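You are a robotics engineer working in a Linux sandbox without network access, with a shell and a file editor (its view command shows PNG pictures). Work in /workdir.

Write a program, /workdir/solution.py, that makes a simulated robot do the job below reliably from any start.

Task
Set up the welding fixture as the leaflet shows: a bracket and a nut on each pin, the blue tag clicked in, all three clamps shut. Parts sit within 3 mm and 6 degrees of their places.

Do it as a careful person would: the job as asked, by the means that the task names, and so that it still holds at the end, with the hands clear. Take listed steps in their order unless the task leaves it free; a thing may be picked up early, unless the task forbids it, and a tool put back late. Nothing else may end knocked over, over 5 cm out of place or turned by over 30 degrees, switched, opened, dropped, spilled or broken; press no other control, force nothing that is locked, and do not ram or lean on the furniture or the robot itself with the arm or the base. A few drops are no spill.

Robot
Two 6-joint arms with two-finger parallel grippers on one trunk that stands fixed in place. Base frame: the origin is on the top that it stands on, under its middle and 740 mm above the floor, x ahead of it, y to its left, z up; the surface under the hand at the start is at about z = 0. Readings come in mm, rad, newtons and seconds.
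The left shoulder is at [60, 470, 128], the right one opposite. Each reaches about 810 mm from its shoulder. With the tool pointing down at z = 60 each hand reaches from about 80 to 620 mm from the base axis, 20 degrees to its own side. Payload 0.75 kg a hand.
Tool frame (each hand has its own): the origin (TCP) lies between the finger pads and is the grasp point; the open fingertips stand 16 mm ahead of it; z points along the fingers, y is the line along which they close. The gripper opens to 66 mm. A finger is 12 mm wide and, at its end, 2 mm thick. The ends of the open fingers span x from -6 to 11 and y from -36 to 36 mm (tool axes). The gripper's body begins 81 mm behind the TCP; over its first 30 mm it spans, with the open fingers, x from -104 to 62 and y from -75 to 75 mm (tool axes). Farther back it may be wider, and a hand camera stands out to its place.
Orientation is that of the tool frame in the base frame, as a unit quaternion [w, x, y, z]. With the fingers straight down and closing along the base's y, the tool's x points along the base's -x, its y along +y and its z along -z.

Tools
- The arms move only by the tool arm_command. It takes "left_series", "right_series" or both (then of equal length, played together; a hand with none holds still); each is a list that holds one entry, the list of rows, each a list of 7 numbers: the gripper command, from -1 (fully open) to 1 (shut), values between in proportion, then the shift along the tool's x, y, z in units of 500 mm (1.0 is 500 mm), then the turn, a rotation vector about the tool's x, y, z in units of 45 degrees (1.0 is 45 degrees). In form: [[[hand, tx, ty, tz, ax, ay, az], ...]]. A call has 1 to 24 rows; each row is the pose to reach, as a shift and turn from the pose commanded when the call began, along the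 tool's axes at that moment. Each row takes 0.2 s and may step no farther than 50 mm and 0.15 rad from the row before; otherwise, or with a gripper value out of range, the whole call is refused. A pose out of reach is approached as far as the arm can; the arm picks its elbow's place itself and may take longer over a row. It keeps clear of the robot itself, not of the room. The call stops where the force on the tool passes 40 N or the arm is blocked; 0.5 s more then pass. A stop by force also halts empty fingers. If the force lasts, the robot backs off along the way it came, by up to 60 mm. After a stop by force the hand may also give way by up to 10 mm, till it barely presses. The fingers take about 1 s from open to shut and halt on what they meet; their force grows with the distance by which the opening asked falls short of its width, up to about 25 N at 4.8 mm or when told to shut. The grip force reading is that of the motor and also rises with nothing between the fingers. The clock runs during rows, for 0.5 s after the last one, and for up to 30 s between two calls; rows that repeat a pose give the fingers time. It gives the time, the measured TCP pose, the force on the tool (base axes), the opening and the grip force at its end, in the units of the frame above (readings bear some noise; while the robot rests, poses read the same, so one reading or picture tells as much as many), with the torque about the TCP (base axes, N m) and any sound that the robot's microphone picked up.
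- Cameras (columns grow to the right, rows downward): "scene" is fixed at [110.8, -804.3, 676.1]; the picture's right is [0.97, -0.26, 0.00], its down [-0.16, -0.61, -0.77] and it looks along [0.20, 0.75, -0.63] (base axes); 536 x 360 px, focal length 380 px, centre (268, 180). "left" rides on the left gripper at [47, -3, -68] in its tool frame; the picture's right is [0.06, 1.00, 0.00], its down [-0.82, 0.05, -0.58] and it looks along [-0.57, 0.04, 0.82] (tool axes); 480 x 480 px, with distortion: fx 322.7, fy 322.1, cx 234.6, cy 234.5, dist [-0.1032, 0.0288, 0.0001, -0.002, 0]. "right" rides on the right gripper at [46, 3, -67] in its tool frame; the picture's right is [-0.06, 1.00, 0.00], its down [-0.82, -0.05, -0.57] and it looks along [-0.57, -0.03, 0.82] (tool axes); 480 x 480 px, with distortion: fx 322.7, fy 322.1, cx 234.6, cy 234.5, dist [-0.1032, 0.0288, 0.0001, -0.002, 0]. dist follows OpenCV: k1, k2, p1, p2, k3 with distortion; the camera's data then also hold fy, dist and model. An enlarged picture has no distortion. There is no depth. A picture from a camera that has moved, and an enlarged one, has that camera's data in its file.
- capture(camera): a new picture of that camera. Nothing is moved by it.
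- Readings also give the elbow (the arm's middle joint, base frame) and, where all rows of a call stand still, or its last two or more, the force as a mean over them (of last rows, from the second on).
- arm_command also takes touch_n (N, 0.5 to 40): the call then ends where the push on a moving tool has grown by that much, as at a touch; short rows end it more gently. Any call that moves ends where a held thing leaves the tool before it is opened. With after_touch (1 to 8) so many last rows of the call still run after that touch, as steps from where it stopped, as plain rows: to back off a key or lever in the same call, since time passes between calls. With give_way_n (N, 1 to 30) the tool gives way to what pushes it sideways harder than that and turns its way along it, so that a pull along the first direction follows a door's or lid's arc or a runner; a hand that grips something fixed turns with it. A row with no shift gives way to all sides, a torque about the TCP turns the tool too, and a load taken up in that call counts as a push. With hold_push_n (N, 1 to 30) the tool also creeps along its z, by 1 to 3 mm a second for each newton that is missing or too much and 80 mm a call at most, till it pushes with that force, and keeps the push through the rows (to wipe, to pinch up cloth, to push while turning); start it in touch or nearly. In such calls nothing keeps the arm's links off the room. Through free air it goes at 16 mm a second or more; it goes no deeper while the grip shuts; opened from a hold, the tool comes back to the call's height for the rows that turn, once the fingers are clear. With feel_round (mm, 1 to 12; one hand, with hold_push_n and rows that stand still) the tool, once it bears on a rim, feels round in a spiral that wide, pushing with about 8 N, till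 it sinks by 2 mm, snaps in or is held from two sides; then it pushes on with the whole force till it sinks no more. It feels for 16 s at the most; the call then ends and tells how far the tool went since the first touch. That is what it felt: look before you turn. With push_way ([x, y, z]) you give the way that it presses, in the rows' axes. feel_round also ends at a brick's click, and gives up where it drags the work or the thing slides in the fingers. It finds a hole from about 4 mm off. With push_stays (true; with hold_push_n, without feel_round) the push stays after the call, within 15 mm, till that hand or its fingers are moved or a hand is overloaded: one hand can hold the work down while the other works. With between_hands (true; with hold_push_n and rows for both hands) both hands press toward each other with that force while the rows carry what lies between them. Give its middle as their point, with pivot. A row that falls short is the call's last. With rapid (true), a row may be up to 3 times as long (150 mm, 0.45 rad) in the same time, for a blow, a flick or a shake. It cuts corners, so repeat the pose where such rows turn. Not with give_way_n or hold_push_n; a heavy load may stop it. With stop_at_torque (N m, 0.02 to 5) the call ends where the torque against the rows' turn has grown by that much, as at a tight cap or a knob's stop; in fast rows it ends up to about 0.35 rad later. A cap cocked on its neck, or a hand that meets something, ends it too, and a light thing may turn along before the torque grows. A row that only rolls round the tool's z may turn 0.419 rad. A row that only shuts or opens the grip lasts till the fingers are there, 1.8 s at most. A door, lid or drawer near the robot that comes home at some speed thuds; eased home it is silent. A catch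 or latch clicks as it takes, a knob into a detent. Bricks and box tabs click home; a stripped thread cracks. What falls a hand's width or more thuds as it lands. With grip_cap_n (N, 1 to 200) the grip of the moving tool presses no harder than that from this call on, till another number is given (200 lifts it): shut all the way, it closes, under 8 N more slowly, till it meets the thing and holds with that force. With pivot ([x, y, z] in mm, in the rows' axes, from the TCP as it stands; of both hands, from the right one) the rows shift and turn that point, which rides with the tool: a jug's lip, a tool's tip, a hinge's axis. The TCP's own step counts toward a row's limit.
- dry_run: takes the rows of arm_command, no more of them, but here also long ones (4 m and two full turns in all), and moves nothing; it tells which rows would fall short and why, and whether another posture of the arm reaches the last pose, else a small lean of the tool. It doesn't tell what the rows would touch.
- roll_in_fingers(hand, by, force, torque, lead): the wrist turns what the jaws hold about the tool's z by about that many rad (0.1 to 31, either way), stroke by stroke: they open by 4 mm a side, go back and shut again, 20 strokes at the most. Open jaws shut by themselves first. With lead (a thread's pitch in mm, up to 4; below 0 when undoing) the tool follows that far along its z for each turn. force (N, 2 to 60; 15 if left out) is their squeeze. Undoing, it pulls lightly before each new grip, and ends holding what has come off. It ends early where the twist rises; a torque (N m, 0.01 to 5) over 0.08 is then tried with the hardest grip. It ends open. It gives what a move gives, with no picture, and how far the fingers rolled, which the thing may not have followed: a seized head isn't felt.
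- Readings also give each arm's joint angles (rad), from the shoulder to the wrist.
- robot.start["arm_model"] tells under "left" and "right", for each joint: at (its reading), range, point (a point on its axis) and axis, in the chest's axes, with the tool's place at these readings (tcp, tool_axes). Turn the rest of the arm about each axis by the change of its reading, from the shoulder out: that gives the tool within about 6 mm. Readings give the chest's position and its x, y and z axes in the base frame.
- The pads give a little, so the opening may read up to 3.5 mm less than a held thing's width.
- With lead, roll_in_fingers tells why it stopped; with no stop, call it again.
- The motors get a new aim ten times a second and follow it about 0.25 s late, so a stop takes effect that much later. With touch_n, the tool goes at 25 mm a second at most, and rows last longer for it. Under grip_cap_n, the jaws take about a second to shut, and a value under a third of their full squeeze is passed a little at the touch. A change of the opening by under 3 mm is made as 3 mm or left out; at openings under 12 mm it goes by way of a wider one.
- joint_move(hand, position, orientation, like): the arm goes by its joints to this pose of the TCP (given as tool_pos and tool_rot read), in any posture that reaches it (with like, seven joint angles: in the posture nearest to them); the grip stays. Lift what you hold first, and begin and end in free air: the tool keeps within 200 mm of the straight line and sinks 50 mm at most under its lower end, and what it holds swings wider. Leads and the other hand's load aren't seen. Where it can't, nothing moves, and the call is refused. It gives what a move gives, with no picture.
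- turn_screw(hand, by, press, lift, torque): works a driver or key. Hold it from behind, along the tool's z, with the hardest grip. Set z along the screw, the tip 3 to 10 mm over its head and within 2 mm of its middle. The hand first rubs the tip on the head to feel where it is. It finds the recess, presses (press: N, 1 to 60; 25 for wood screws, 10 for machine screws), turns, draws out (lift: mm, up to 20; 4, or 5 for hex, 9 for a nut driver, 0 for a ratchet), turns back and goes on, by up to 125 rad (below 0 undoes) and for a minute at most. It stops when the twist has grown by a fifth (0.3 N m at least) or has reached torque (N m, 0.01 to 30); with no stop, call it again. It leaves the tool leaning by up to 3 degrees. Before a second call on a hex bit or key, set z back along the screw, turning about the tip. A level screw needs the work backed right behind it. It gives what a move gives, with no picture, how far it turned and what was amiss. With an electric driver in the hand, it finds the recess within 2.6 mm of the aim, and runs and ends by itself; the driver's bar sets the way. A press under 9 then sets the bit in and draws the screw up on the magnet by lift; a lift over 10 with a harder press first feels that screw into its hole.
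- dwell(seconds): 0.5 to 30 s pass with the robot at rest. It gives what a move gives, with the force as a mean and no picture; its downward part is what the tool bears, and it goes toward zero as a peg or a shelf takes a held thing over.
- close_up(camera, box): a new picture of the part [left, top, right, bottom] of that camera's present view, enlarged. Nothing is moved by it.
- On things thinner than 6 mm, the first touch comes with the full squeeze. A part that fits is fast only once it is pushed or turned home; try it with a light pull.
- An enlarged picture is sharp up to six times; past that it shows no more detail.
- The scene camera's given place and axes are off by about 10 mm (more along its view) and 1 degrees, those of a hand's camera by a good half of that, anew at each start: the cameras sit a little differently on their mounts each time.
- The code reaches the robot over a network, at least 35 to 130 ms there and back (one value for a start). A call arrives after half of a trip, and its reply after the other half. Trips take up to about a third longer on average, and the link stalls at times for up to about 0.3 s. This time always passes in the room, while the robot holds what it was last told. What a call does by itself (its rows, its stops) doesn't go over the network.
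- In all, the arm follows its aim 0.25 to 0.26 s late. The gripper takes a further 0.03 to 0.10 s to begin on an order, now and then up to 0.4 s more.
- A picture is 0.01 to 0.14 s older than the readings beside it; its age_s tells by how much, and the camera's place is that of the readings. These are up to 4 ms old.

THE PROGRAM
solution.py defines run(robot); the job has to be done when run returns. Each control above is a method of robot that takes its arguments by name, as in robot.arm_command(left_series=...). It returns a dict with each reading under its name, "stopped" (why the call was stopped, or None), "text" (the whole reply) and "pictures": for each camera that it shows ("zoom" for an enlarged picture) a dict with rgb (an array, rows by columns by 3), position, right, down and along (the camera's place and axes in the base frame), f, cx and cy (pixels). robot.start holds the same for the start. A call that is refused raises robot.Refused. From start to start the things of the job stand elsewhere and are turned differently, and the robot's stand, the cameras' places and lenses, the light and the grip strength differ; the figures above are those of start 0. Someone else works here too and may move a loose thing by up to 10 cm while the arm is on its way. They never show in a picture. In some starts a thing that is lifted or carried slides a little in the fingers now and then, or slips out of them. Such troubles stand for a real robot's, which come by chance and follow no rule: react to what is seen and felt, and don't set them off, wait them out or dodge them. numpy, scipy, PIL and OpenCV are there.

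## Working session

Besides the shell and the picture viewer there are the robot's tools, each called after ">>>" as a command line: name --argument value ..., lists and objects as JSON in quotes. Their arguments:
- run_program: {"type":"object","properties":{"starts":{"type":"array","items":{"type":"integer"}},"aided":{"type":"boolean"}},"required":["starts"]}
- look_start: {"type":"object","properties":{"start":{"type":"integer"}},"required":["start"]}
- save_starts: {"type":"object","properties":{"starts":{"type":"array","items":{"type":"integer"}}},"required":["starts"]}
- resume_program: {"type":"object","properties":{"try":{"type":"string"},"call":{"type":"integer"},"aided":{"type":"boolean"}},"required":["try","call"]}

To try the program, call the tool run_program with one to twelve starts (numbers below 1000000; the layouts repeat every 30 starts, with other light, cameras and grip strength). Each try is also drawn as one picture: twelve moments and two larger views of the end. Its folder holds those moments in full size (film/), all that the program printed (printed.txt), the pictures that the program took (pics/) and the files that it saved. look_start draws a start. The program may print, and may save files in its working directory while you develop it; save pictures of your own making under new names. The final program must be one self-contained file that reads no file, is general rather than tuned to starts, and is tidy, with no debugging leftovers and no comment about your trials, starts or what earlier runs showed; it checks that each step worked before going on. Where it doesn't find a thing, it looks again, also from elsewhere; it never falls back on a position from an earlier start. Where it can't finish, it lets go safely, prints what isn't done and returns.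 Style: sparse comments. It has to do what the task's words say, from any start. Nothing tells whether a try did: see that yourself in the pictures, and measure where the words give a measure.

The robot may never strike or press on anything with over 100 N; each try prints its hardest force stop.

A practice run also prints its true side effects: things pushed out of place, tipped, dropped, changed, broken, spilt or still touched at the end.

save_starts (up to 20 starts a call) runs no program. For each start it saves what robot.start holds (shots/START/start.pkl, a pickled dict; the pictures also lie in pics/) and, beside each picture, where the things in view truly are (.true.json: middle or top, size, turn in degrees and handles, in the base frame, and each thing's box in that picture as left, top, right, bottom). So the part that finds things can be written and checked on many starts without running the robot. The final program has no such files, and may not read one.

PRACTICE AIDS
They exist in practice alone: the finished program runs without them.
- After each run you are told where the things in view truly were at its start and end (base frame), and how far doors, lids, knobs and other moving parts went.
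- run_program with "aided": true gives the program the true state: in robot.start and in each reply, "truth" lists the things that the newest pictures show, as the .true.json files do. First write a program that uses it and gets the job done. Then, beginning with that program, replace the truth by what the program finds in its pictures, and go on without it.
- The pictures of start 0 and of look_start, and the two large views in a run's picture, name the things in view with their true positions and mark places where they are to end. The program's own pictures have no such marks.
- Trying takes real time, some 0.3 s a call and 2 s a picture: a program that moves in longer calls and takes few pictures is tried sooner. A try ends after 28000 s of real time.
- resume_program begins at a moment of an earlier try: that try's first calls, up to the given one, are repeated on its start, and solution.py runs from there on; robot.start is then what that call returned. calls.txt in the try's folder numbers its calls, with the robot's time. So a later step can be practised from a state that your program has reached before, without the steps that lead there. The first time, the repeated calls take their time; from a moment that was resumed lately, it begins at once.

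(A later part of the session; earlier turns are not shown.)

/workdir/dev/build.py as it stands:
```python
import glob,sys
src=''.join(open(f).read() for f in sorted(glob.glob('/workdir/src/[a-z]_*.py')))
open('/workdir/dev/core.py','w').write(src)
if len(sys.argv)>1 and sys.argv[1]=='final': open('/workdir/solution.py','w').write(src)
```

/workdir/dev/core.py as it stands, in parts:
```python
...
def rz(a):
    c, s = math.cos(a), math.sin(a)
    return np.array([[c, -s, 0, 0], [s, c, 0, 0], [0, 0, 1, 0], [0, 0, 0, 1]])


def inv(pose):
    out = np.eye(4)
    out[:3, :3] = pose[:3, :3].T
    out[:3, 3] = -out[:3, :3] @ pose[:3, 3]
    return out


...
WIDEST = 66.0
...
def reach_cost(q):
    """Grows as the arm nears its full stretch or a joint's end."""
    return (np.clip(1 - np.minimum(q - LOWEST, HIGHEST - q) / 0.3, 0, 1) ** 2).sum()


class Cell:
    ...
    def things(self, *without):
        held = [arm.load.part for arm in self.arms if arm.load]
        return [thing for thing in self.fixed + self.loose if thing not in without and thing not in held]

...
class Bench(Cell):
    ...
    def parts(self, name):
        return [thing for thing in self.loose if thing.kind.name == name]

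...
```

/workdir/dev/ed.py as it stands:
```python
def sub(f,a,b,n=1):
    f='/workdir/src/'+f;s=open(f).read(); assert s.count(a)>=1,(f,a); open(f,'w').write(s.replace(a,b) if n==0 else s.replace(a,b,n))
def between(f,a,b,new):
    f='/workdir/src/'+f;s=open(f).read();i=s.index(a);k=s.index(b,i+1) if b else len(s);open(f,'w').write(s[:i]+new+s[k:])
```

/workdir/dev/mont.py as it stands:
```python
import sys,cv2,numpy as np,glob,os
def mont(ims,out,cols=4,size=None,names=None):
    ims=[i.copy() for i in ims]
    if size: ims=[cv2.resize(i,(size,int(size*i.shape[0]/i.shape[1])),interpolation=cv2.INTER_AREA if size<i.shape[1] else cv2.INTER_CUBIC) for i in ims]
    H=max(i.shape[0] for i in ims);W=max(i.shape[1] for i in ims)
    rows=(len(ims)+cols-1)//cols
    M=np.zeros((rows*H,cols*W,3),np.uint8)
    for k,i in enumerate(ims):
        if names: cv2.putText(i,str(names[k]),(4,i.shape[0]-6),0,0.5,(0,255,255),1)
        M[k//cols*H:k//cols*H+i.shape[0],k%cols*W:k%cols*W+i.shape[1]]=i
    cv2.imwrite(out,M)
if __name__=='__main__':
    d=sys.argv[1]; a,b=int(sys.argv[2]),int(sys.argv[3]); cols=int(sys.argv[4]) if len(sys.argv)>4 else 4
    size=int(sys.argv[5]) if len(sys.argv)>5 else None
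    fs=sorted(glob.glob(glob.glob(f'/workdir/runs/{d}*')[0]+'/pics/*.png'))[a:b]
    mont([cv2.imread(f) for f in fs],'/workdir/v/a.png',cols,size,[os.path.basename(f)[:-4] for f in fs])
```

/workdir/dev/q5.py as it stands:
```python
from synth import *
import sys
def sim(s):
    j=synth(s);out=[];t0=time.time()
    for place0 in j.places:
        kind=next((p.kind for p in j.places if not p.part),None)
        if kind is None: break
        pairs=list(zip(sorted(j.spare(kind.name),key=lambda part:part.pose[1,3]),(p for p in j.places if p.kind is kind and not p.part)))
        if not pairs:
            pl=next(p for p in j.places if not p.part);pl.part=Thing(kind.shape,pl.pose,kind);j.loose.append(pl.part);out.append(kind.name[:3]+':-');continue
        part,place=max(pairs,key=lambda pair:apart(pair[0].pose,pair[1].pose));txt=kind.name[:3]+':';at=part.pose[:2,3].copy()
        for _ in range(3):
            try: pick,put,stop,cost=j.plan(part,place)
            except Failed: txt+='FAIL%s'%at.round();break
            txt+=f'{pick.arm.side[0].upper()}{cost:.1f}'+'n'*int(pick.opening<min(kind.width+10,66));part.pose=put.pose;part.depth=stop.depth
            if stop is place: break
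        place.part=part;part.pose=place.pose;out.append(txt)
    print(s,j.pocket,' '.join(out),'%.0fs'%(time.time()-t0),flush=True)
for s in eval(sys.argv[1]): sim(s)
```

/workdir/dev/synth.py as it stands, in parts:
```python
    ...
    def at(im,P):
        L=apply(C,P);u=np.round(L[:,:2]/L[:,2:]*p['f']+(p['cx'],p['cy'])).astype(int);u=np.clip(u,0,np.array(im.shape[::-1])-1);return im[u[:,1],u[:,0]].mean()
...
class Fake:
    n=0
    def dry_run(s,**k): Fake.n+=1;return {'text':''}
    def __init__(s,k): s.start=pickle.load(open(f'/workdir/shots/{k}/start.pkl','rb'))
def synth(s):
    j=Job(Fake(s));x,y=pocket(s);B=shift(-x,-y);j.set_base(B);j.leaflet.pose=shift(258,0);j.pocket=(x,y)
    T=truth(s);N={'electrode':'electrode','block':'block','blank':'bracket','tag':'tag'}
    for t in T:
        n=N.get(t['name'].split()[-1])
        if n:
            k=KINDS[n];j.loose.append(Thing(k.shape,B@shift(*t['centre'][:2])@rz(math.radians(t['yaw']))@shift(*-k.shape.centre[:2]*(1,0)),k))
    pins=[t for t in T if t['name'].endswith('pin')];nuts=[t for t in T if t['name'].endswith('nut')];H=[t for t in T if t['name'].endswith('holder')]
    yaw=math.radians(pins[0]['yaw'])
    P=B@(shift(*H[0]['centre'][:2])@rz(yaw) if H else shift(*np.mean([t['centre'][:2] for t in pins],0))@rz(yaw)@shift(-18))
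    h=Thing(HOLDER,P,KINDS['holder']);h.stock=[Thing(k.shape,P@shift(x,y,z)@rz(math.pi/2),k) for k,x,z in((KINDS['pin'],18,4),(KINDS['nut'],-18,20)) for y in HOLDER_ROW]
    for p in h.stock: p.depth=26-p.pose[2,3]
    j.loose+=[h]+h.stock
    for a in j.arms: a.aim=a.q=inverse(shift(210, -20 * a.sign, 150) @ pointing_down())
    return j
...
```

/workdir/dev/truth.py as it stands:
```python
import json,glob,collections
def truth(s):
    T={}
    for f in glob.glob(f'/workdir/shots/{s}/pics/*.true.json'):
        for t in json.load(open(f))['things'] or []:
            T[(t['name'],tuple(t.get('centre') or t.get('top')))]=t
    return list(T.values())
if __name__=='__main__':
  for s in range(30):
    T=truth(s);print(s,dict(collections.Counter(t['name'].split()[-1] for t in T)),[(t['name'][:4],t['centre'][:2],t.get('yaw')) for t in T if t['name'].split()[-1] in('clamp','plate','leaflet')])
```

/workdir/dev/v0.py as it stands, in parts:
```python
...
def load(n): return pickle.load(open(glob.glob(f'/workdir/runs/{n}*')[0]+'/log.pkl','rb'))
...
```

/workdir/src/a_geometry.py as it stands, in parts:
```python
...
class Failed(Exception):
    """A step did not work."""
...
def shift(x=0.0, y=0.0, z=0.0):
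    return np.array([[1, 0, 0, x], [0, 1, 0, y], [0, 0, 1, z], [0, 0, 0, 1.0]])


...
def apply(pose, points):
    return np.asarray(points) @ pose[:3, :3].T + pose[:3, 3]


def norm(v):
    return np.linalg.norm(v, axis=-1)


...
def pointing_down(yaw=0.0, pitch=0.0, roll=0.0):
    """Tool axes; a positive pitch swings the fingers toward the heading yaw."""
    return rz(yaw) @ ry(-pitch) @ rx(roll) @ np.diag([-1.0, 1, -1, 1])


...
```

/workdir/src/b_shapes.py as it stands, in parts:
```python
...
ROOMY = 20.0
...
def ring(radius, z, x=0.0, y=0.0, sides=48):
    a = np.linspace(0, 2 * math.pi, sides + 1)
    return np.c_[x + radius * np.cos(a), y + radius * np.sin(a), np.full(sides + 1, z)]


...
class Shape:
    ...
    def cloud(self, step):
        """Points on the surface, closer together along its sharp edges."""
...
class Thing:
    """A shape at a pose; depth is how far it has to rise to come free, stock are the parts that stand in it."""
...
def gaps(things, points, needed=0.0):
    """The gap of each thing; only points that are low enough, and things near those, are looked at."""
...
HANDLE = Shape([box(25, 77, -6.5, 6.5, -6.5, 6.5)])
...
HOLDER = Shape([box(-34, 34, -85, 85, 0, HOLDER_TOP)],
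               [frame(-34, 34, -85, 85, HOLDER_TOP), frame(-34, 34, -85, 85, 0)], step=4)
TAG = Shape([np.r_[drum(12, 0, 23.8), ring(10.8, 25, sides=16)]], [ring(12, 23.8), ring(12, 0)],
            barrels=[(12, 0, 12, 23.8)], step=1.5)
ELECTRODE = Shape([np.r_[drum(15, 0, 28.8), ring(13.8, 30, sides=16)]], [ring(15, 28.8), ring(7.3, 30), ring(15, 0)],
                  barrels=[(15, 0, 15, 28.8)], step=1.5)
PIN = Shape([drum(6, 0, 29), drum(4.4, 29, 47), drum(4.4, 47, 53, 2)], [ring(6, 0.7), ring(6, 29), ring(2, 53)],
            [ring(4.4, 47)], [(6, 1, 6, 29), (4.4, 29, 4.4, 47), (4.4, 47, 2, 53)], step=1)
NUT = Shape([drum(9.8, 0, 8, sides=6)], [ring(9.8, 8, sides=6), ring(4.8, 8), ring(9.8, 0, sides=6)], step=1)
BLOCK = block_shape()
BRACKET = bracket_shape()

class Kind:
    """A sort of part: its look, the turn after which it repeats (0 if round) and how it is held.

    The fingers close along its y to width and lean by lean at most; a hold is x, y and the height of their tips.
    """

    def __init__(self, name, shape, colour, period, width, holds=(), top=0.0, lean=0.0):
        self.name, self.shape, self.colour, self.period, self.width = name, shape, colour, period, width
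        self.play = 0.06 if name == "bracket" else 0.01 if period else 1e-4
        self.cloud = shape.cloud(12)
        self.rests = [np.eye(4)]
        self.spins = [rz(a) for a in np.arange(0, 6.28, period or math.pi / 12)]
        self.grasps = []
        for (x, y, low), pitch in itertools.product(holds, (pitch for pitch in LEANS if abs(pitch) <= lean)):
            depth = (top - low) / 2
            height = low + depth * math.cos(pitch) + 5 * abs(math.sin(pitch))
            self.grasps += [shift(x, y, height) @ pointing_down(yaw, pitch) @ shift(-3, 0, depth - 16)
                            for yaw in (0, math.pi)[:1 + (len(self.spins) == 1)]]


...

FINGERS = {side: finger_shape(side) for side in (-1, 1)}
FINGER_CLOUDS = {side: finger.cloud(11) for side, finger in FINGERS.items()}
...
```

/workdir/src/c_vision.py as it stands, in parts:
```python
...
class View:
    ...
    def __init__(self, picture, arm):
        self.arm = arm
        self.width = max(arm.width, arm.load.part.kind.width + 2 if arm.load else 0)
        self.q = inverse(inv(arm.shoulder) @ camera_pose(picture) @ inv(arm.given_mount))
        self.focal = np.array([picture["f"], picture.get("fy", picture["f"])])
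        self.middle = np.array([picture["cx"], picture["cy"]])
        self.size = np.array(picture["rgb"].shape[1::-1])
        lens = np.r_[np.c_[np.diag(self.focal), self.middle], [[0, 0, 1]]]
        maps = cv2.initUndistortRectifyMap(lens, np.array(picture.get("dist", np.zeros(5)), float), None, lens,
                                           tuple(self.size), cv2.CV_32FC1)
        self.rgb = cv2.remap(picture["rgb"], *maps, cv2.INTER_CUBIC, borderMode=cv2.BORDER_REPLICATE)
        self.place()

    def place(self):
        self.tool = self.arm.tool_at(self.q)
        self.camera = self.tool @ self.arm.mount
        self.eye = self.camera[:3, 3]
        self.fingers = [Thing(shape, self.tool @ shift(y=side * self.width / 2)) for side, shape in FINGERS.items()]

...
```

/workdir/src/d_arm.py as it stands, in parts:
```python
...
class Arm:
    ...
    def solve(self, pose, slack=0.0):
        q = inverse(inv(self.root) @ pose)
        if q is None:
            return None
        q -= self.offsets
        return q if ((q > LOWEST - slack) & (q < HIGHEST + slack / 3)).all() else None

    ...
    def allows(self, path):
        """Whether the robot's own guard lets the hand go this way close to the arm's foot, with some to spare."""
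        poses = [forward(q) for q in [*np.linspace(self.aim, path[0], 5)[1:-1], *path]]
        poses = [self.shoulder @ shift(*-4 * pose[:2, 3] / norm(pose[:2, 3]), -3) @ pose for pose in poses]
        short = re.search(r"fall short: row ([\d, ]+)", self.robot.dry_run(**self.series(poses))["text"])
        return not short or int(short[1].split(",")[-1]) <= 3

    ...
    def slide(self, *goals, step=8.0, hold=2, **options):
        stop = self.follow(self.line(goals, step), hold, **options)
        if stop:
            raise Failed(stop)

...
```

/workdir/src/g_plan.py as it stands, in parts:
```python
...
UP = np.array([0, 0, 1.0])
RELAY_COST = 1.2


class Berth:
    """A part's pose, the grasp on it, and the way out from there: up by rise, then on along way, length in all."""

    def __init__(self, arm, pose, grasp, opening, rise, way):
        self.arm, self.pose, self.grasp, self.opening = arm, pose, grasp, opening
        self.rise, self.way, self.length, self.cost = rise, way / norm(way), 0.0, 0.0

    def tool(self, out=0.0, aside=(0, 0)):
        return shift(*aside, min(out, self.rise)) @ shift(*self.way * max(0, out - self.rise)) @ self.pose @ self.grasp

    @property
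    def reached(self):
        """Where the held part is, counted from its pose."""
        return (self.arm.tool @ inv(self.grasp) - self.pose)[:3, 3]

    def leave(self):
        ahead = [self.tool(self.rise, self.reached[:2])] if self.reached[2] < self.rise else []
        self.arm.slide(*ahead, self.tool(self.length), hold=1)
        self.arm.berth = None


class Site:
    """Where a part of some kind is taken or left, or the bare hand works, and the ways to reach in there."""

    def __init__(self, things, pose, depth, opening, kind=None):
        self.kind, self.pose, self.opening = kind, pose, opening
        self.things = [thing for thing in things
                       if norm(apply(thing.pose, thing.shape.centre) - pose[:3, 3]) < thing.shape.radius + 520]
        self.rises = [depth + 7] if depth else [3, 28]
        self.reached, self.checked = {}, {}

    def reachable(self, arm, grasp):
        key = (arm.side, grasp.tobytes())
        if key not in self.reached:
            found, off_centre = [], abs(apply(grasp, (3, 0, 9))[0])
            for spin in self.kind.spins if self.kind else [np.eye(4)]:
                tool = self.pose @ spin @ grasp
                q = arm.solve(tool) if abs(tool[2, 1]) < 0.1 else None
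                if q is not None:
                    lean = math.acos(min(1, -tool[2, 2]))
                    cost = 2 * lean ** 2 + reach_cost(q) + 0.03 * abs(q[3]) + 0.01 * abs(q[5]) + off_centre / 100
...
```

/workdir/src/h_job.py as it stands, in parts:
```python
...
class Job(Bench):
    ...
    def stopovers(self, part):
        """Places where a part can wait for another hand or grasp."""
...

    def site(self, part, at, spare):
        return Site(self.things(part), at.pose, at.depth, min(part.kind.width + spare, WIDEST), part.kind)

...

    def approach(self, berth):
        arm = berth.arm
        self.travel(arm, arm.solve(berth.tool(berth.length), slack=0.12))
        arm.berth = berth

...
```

```bash
cd /workdir/dev; export OMP_NUM_THREADS=1; cat > e1.py <<'E'
from ed import *
between('b_shapes.py','class Kind:','FINGERS = {','''class Grasp:
    """The tool's pose on a part, the part's width between the fingers, and how far they close askew to it."""

    def __init__(self, pose, width, roll=0.0, cost=0.0):
        self.pose, self.width, self.roll, self.cost = pose, width, roll, cost


def grasps(holds, width, lean, rolls=(0,), yaws=(0,)):
    """Grasps that close along y; a hold is x, y, and the heights of the fingertips and of the part's top there."""
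    found = []
    for (x, y, low, top), pitch, roll, yaw in itertools.product(holds, LEANS, rolls, yaws):
        if abs(pitch) <= lean:
            depth = (top - low) / 2
            middle = shift(x, y, low + depth * math.cos(pitch) + 5 * abs(math.sin(pitch)))
            pose = middle @ pointing_down(yaw, pitch, roll) @ shift(-3, 0, depth - 16)
            found.append(Grasp(pose, width + 12 * abs(roll), roll, abs(x - holds[0][0]) / 100 + abs(roll)))
    return found


class Kind:
    """A sort of part: its look, the turn after which it repeats (0 if round), and its grasps.

    The awkward grasps serve only to fetch it from a tight place.
    """

    def __init__(self, name, shape, colour, period, plain=(), awkward=()):
        self.name, self.shape, self.colour, self.period = name, shape, colour, period
        self.grasps, self.awkward = plain, awkward
        self.width = (shape.high - shape.low)[:2].min()
        self.play = 0.06 if name == "bracket" else 0.01 if period else 1e-4
        self.cloud = shape.cloud(12)
        self.rests = [np.eye(4)]


LEANS = (0, 0.15, -0.15, 0.3, -0.3, 0.42, -0.42, 0.5, -0.5, 0.62, -0.62, 0.8, -0.8)
ROLLS = (0, 0.15, -0.15, 0.3, -0.3, 0.45, -0.45)
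BLOCK_HOLDS = [(x, 0, 14, 29.5) for x in (0, -6, 6, -12, 12)]
BRACKET_HOLDS = [(-30, 2, 5, 18), (-34, 2, 8, 18), (-40, 2, 8, 18), (-50, 2, 8, 18)]
BRACKET_WALLS = [(-3, 32, 12, 33), (4, -32, 10, 27), (-42, 27.5, 7, 18.5), (-72, -26, 10, 26), (-74, 28, 10, 26)]
KINDS = {kind.name: kind for kind in (
    Kind("tag", TAG, "blue", 0, grasps([(0, 0, 13.5, 25)], 24, 0.8), grasps([(0, 0, 13.5, 25)], 24, 0.8, ROLLS)),
    Kind("electrode", ELECTRODE, "copper", 0, grasps([(0, 0, 14, 30)], 30, 0.8), grasps([(0, 0, 14, 30)], 30, 0.8, ROLLS)),
    Kind("pin", PIN, "any", 0, grasps([(0, 0, 32, 46)], 8.8, 0.8)),
    Kind("block", BLOCK, "white", math.pi, grasps(BLOCK_HOLDS, 24, 0.8), grasps(BLOCK_HOLDS, 24, 0.5, ROLLS)),
    Kind("bracket", BRACKET, "any", 2 * math.pi, grasps(BRACKET_HOLDS, 57, 0.42, yaws=(0, math.pi)),
         grasps(BRACKET_WALLS, 4, 0.5, yaws=(0, math.pi))),
    Kind("nut", NUT, "any", math.pi / 3, grasps([(0, 0, 1.8, 8)], 17, 0.45)),
    Kind("holder", HOLDER, "any", math.pi),
    Kind("button", TAG, "blue", 0, grasps([(0, 0, 26, 26)], 0, 0.45)),
    Kind("handle", HANDLE, "red", 2 * math.pi))}

''')
sub('c_vision.py','arm.load.part.kind.width + 2','arm.load.grasp.width + 2')
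between('g_plan.py','class Berth:',None,'''class Berth:
    """A part's pose, the grasp on it, and the way out from there: up by rise, then on along way, length in all."""

    def __init__(self, arm, pose, grasp, spare, rise, way):
        self.arm, self.pose, self.grasp, self.opening = arm, pose, grasp, min(grasp.width + spare, WIDEST)
        self.rise, self.way, self.length, self.cost = rise, way / norm(way), 0.0, 0.0

    def tool(self, out=0.0, aside=(0, 0)):
        offset = self.way * max(0, out - self.rise) + (*aside, min(out, self.rise))
        return shift(*offset) @ self.pose @ self.grasp.pose

    @property
    def reached(self):
        """Where the held part is, counted from its pose."""
        return (self.arm.tool @ inv(self.grasp.pose) - self.pose)[:3, 3]

    def leave(self):
        ahead = [self.tool(self.rise, self.reached[:2])] if self.reached[2] < self.rise - 1 else []
        self.arm.slide(*ahead, self.tool(self.length), hold=1)
        self.arm.berth = None


class Site:
    """Where a part of some kind is taken or left, or the bare hand works, and the ways to reach in there.

    The fingers open by spare beyond the part; a thorough site tries more turns and more ways out.
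    """

    def __init__(self, things, pose, depth, spare, kind=None, thorough=False):
        self.kind, self.pose, self.spare, self.thorough = kind, pose, spare, thorough
        self.things = [thing for thing in things
                       if norm(apply(thing.pose, thing.shape.centre) - pose[:3, 3]) < thing.shape.radius + 520]
        self.rises = [depth + 7] if depth else [3, 28]
        step = (kind.period or math.pi / (36 if thorough else 12)) if kind else 2 * math.pi
        self.spins = [pose @ rz(angle) for angle in np.arange(0, 6.28, step)]
        self.reached, self.checked = {}, {}

    def reachable(self, arm, grasp):
        """Cost and pose of each turn of the part that the arm reaches with the grasp."""
        if (arm, grasp) not in self.reached:
            found, lying = [], self.kind and self.pose[2, 2] < 0.9
            for pose in self.spins:
                tool = pose @ grasp.pose
                q = None if lying and abs(tool[2, 1]) > 0.1 else arm.solve(tool)
                if q is not None:
                    lean = math.acos(min(1, -tool[2, 2]))
                    found.append((2 * lean ** 2 + reach_cost(q) + 0.03 * abs(q[3]) + 0.01 * abs(q[5]) + grasp.cost, pose))
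            self.reached[arm, grasp] = sorted(found, key=lambda entry: entry[0])
        return self.reached[arm, grasp]

    def berth(self, arm, grasp):
        if (arm, grasp) not in self.checked:
            best = None
            for cost, pose in self.reachable(arm, grasp):
                back = -(pose @ grasp.pose)[:3, 2]
                ways = [(self.rises[0], UP), *itertools.product(self.rises, (back, back + (-0.5, 0, 0), back * (3, 3, 1)))]
                ways += [(self.rises[0], way) for way in FAN if self.thorough]
                for extra, (rise, way) in enumerate(ways):
                    least = cost + 0.03 * min(extra, 7)
                    if best and least >= best.cost:
                        break
                    berth = Berth(arm, pose, grasp, self.spare, rise, way)
                    berth.cost = least + self.clear(berth)
                    if berth.cost < (best.cost if best else math.inf):
                        best = berth
                    if berth.length < self.rises[0]:
                        break
            self.checked[arm, grasp] = best
        return self.checked[arm, grasp]

    def clear(self, berth):
        """Follows the way out until the hand is well clear, which sets its length; returns what its tightness costs."""
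        arm, rise, path, tightest, guarded = berth.arm, berth.rise, [], ROOMY, ROOMY
        own = [Thing(self.kind.shape, berth.pose)] if self.kind else []
        for out in [*np.linspace(0, rise, 2 + int(rise / 12)), *np.arange(rise + 11, 140, 11)]:
            q = arm.solve(berth.tool(out))
            if q is None:
                break
            _, upper_arm, zone, *rooms = arm.gaps(q, berth.opening, self.things + own)
            if own:
                rooms[-1] = 3 * rooms[-1] + 2
            if own and out > self.rises[0]:
                rooms.extend(gaps(self.things, apply(berth.tool(out) @ inv(berth.grasp.pose), self.kind.cloud)) + 3)
            room = min(upper_arm, zone + 8, *rooms)
            if room < 0.5:
                break
            path.append(q)
            berth.length, tightest, guarded = out, min(tightest, room), min(guarded, zone)
            if out >= max(45, rise + 15) and min(room, zone) > 13:
                if guarded > 16 or arm.allows(path[::-1]):
                    return (1 + 2 * self.thorough) * 0.6 * max(0, 1 - tightest / 6) ** 2 + max(0, 16 - guarded) / 40 + reach_cost(q) / 2
                berth.length = 0
                break
        return math.inf


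def best_transfer(arms, choice, sites, limit=math.inf):
    """The cheapest berths, one at each site, with one arm and one grasp of the choice, and their cost."""
    options = [(sum(site.reachable(arm, grasp)[0][0] for site in sites), arm, grasp)
               for arm, grasp in itertools.product(arms, choice) if all(site.reachable(arm, grasp) for site in sites)]
    best = None
    for least, arm, grasp in sorted(options, key=lambda option: option[0]):
        if least < limit and all(site.berth(arm, grasp) for site in sites):
            berths = [site.berth(arm, grasp) for site in sites]
            if sum(berth.cost for berth in berths) < limit:
                limit, best = sum(berth.cost for berth in berths), berths
    return limit, best
''')
sub('g_plan.py','RELAY_COST = 1.2\n','FAN = [point for radius in (0.25, 0.6, 1.2) for point in ring(radius, 1, sides=8)[:-1]]\nRELAY_COST = 1.2\n')
between('h_job.py','    def site(self','    def approach(','''    def site(self, part, at, spare, thorough=False):
        return Site(self.things(part), at.pose, at.depth, spare, part.kind, thorough)

    def relays(self, part, end):
        """For each stopover from which the part can go on to the end: the cost of that, the place and its site."""
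        found = []
        for stop in self.stopovers(part):
            cost, onward = best_transfer(self.arms, part.kind.grasps, [end, self.site(part, stop, 10)])
            if onward:
                found.append((cost + RELAY_COST, stop, self.site(part, stop, 6)))
        return sorted(found, key=lambda entry: entry[0])

    def plan(self, part, place):
        """Berths of the part's next move toward its place, and the place where that move ends."""
        end, kind = self.site(part, place, 6), part.kind
        relays = functools.cache(lambda: self.relays(part, end))
        for choice, spare in ((kind.grasps, 10), (kind.grasps, 5), (kind.awkward, 9), (kind.awkward, 4)):
            awkward = choice is kind.awkward
            start, goal = self.site(part, part, spare, awkward), place
            cost, berths = (math.inf, None) if awkward else best_transfer(self.arms, choice, [start, end])
            if cost > RELAY_COST + 0.3 and best_transfer(self.arms, choice, [start])[1]:
                for onward, stop, site in relays():
                    first, found = best_transfer(self.arms, choice, [start, site], cost - onward)
                    if found:
                        cost, berths, goal = first + onward, found, stop
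            if berths:
                return *berths, goal, cost
        raise Failed(f"no hand can bring the {kind.name} to its place")

''')
sub('../dev/q5.py',"+'n'*int(pick.opening<min(kind.width+10,66))","+'n'*int(pick.opening<min(pick.grasp.width+8,66))+'A'*(pick.grasp in kind.awkward)")
sub('../dev/synth.py',"def dry_run(s,**k): Fake.n+=1;return {'text':''}","pass")
sub('../dev/synth.py',"def synth(s):","Arm.allows=lambda a,path: min(a.gaps(q,30,[])[2] for q in path)>5\ndef synth(s):")
E
python3 e1.py; python3 build.py; python3 q5.py "[6,9,14,15]" & python3 q5.py "[16,18,21,23,27]"; wait
```

```text
16 (295, 100) tag:R0.0 ele:R0.1 ele:L0.1 ele:R0.4 pin:L1.0 pin:R0.7 pin:R0.3 blo:R1.0 blo:R2.2L0.9 blo:R1.0 bra:L0.0 bra:L1.7AL0.0 bra:L0.0 nut:L1.0 nut:L1.0 nut:R0.6 6s
6 (245, 50) tag:R0.0 ele:R0.8 ele:R0.1 ele:R0.1 pin:R1.0 pin:R0.3 pin:R0.3 blo:R2.2L0.9 blo:R1.0 blo:R1.0 bra:L0.0 bra:L1.0 bra:L1.4AL0.0 nut:L1.5 nut:R0.6 nut:R0.6 8s
9 (295, 150) tag:- ele:R0.2 ele:R1.1 ele:L0.1 pin:L1.1 pin:R1.3 pin:R0.4 blo:L1.2 blo:R2.2L0.9 blo:R1.0 bra:FAIL[273. 183.] bra:L0.0 bra:L0.0 nut:L1.0 nut:L1.3 nut:R0.7 6s
18 (295, 50) tag:- ele:R0.2 ele:L3.3AL0.1 ele:R0.1 pin:R1.3 pin:R0.4 pin:R0.3 blo:R2.2L0.9 blo:R1.0 blo:R1.0 bra:L0.9 bra:L0.0 bra:L0.0 nut:R1.8L0.3 nut:R0.7 nut:R0.6 14s
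14 (295, 0) tag:FAIL[ 329. -211.] ele:R0.1 ele:R0.1 ele:- pin:R0.7 pin:R0.3 pin:R0.3 blo:R1.0 blo:R1.6 blo:R1.0 bra:L1.2R0.0 bra:L0.0 bra:L0.0 nut:R1.7 nut:R0.6 nut:R0.6 10s
21 (245, -50) tag:- ele:R0.6 ele:R0.1 ele:R0.1 pin:R0.3 pin:R0.3 pin:R0.3 blo:R1.0 blo:R1.0 blo:R1.0 bra:L1.2R0.0 bra:L0.2 bra:FAIL[-184.  376.] nut:R0.6 nut:R0.6 nut:R0.6 9s
15 (295, 0) tag:R2.9AL0.0 ele:R0.5 ele:R0.7 ele:R0.1 pin:R0.7 pin:R0.3 pin:R0.3 blo:R1.0 blo:R1.0 blo:R1.0 bra:L1.8R0.0 bra:L0.0 bra:L0.0 nut:R1.7 nut:R0.6 nut:R0.6 13s
23 (195, 0) tag:R0.0 ele:R1.0 ele:R3.2AL0.1 ele:R0.1 pin:R0.4 pin:R0.3 pin:R0.3 blo:R1.5 blo:R1.5 blo:R1.0 bra:L0.0 bra:L1.8 bra:L0.0 nut:R0.7 nut:R0.6 nut:R0.6 41s
27 (295, 0) tag:L2.5AL0.0 ele:R0.5 ele:R0.1 ele:R0.1 pin:R0.7 pin:R0.3 pin:R0.3 blo:R1.0 blo:R3.7AR1.0 blo:R1.0 bra:L1.2R0.0 bra:L0.0 bra:L0.0 nut:R1.7 nut:R0.6 nut:R0.6 20s
```

```bash
cd /workdir/dev; export OMP_NUM_THREADS=1; python3 - <<'E'
from synth import *
j=synth(21);p=min(j.parts('bracket'),key=lambda p:p.pose[0,3]);a=j.arms[1]
print(gaps(j.things(p),apply(p.pose,p.kind.cloud)).round())
s=j.site(p,p,9,True)
for g in p.kind.awkward[::7]+p.kind.grasps[::9]:
    r=s.reachable(a,g)
    if r:
        q=a.solve(r[0][1]@g.pose);G=a.gaps(q,g.width+9,s.things+[p]);print(apply(g.pose,(3,0,16)).round(),g.pose[:3,2],G[:3],G[3:-1].min().round(),G[-1].round(1),s.berth(a,g) and s.berth(a,g).cost)
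print([x.pose[:3,3] for x in j.stopovers(p)])
E
```

```text
[ 20.  20.  20.  20. -15.  20.  20.  20.  20.  20.  20.  20.  20.  20.  20.  20.  20.  20.  20.  20.  20.  20.  20.  20.  20.  20.]
[-3. 32. 12.] [ 0.  0. -1.] [ 12.    -5.39 -55.  ] -26.0 3.1 None
[-6. 32. 13.] [-0.3   0.   -0.96] [ 12.     0.37 -55.79] -20.0 4.2 None
[ 2. 32. 14.] [ 0.48  0.   -0.88] [ 12.    20.97 -18.52] 3.0 2.8 None
[  3. -32.  11.] [-0.15  0.   -0.99] [ 10.    33.59 -22.79] 13.0 3.1 None
[  7. -32.  12.] [ 0.41  0.   -0.91] [10.   62.81  4.59] 20.0 2.4 None
[  8. -32.  12.] [ 0.48 -0.   -0.88] [ 9.86 83.33 20.  ] 20.0 1.1 None
[-40.  28.   8.] [ 0.3   0.   -0.96] [  7.    32.76 -18.9 ] 14.0 1.1 None
[-40.  28.   9.] [ 0.41 -0.   -0.91] [ 6.88 86.86 20.  ] 20.0 2.3 None
[-71. -26.  11.] [ 0.15  0.   -0.99] [10.   75.34  9.61] 20.0 2.9 None
[-70. -26.  11.] [ 0.3  -0.   -0.96] [  9.91 131.64  20.  ] 20.0 1.7 None
[-76. -26.  12.] [-0.48  0.   -0.88] [ 9.86 61.01 -2.  ] 20.0 3.7 None
[-73.  28.  11.] [ 0.15 -0.   -0.99] [ 9.96 93.59 20.  ] 20.0 3.4 None
[-77.  28.  12.] [-0.41  0.   -0.91] [  9.88  13.05 -53.9 ] -19.0 3.2 None
[-30.   2.   5.] [ 0.  0. -1.] [  5.    26.71 -28.83] 6.0 1.8 None
[-28.   2.   6.] [ 0.3  -0.   -0.96] [ 4.91 83.74 20.  ] 20.0 4.3 None
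[-35.   2.   9.] [-0.15  0.   -0.99] [  7.96  24.69 -31.29] 4.0 3.1 None
[-32.   2.  10.] [ 0.41 -0.   -0.91] [ 7.88 94.54 20.  ] 20.0 3.8 None
[-41.   2.   9.] [-0.3   0.   -0.96] [  7.91  26.   -31.91] 3.0 3.8 None
[-51.   2.   9.] [-0.15  0.   -0.99] [ 8.   65.37  8.87] 20.0 3.0 None
[-52.   2.  10.] [-0.41  0.   -0.91] [  7.88  28.68 -31.71] 4.0 3.3 None
[array([-52. ,  64.5,  18. ]), array([-52. ,  35.5,  18. ]), array([-52. ,  89.5,  18. ]), array([-52. ,  60.5,  18. ]), array([-135. , -114.5,    0. ]), array([-135. ,  -35.5,    0. ]), array([-135. ,  -64.5,    0. ]), array([-135. ,   14.5,    0. ]), array([-135. ,  -14.5,    0. ]), array([-135. ,   64.5,    0. ]), array([-135. ,   35.5,    0. ]), array([-135. ,  114.5,    0. ]), array([-135. ,   85.5,    0. ]), array([-135. ,  164.5,    0. ]), array([-135. ,  135.5,    0. ])]
```

```bash
cd /workdir/dev; export OMP_NUM_THREADS=1; cat > e1.py <<'E'
from ed import *
sub('g_plan.py','''                rooms.extend(gaps(self.things, apply(berth.tool(out) @ inv(berth.grasp.pose), self.kind.cloud)) + 3)
''','''                rooms.extend(gaps(self.things, apply(berth.tool(out) @ inv(berth.grasp.pose), self.kind.cloud)) + self.grace)
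''')
sub('g_plan.py','''        step = (kind''','''        self.grace = np.maximum(3, 3 - gaps(self.things, apply(pose, kind.cloud))) if kind else None
        step = (kind''')
E
python3 e1.py; python3 build.py; python3 q5.py "[21]"; python3 - <<'E'
from h import *
from mont import mont
ims=[]
for s in (21,23,9,14):
    p=pickle.load(open(f'/workdir/shots/{s}/start.pkl','rb'))['pictures']['scene'];ims.append(cv2.resize(p['rgb'][...,::-1],None,fx=1.5,fy=1.5,interpolation=cv2.INTER_CUBIC))
cv2.imwrite('/workdir/v/a.png',np.vstack([np.hstack(ims[:2]),np.hstack(ims[2:])]))
E
```

```text
21 (245, -50) tag:- ele:R0.6 ele:R0.1 ele:R0.1 pin:R0.3 pin:R0.3 pin:R0.3 blo:R1.0 blo:R1.0 blo:R1.0 bra:L1.2R0.0 bra:L0.2 bra:L0.4 nut:R0.6 nut:R0.6 nut:R0.6 9s
```

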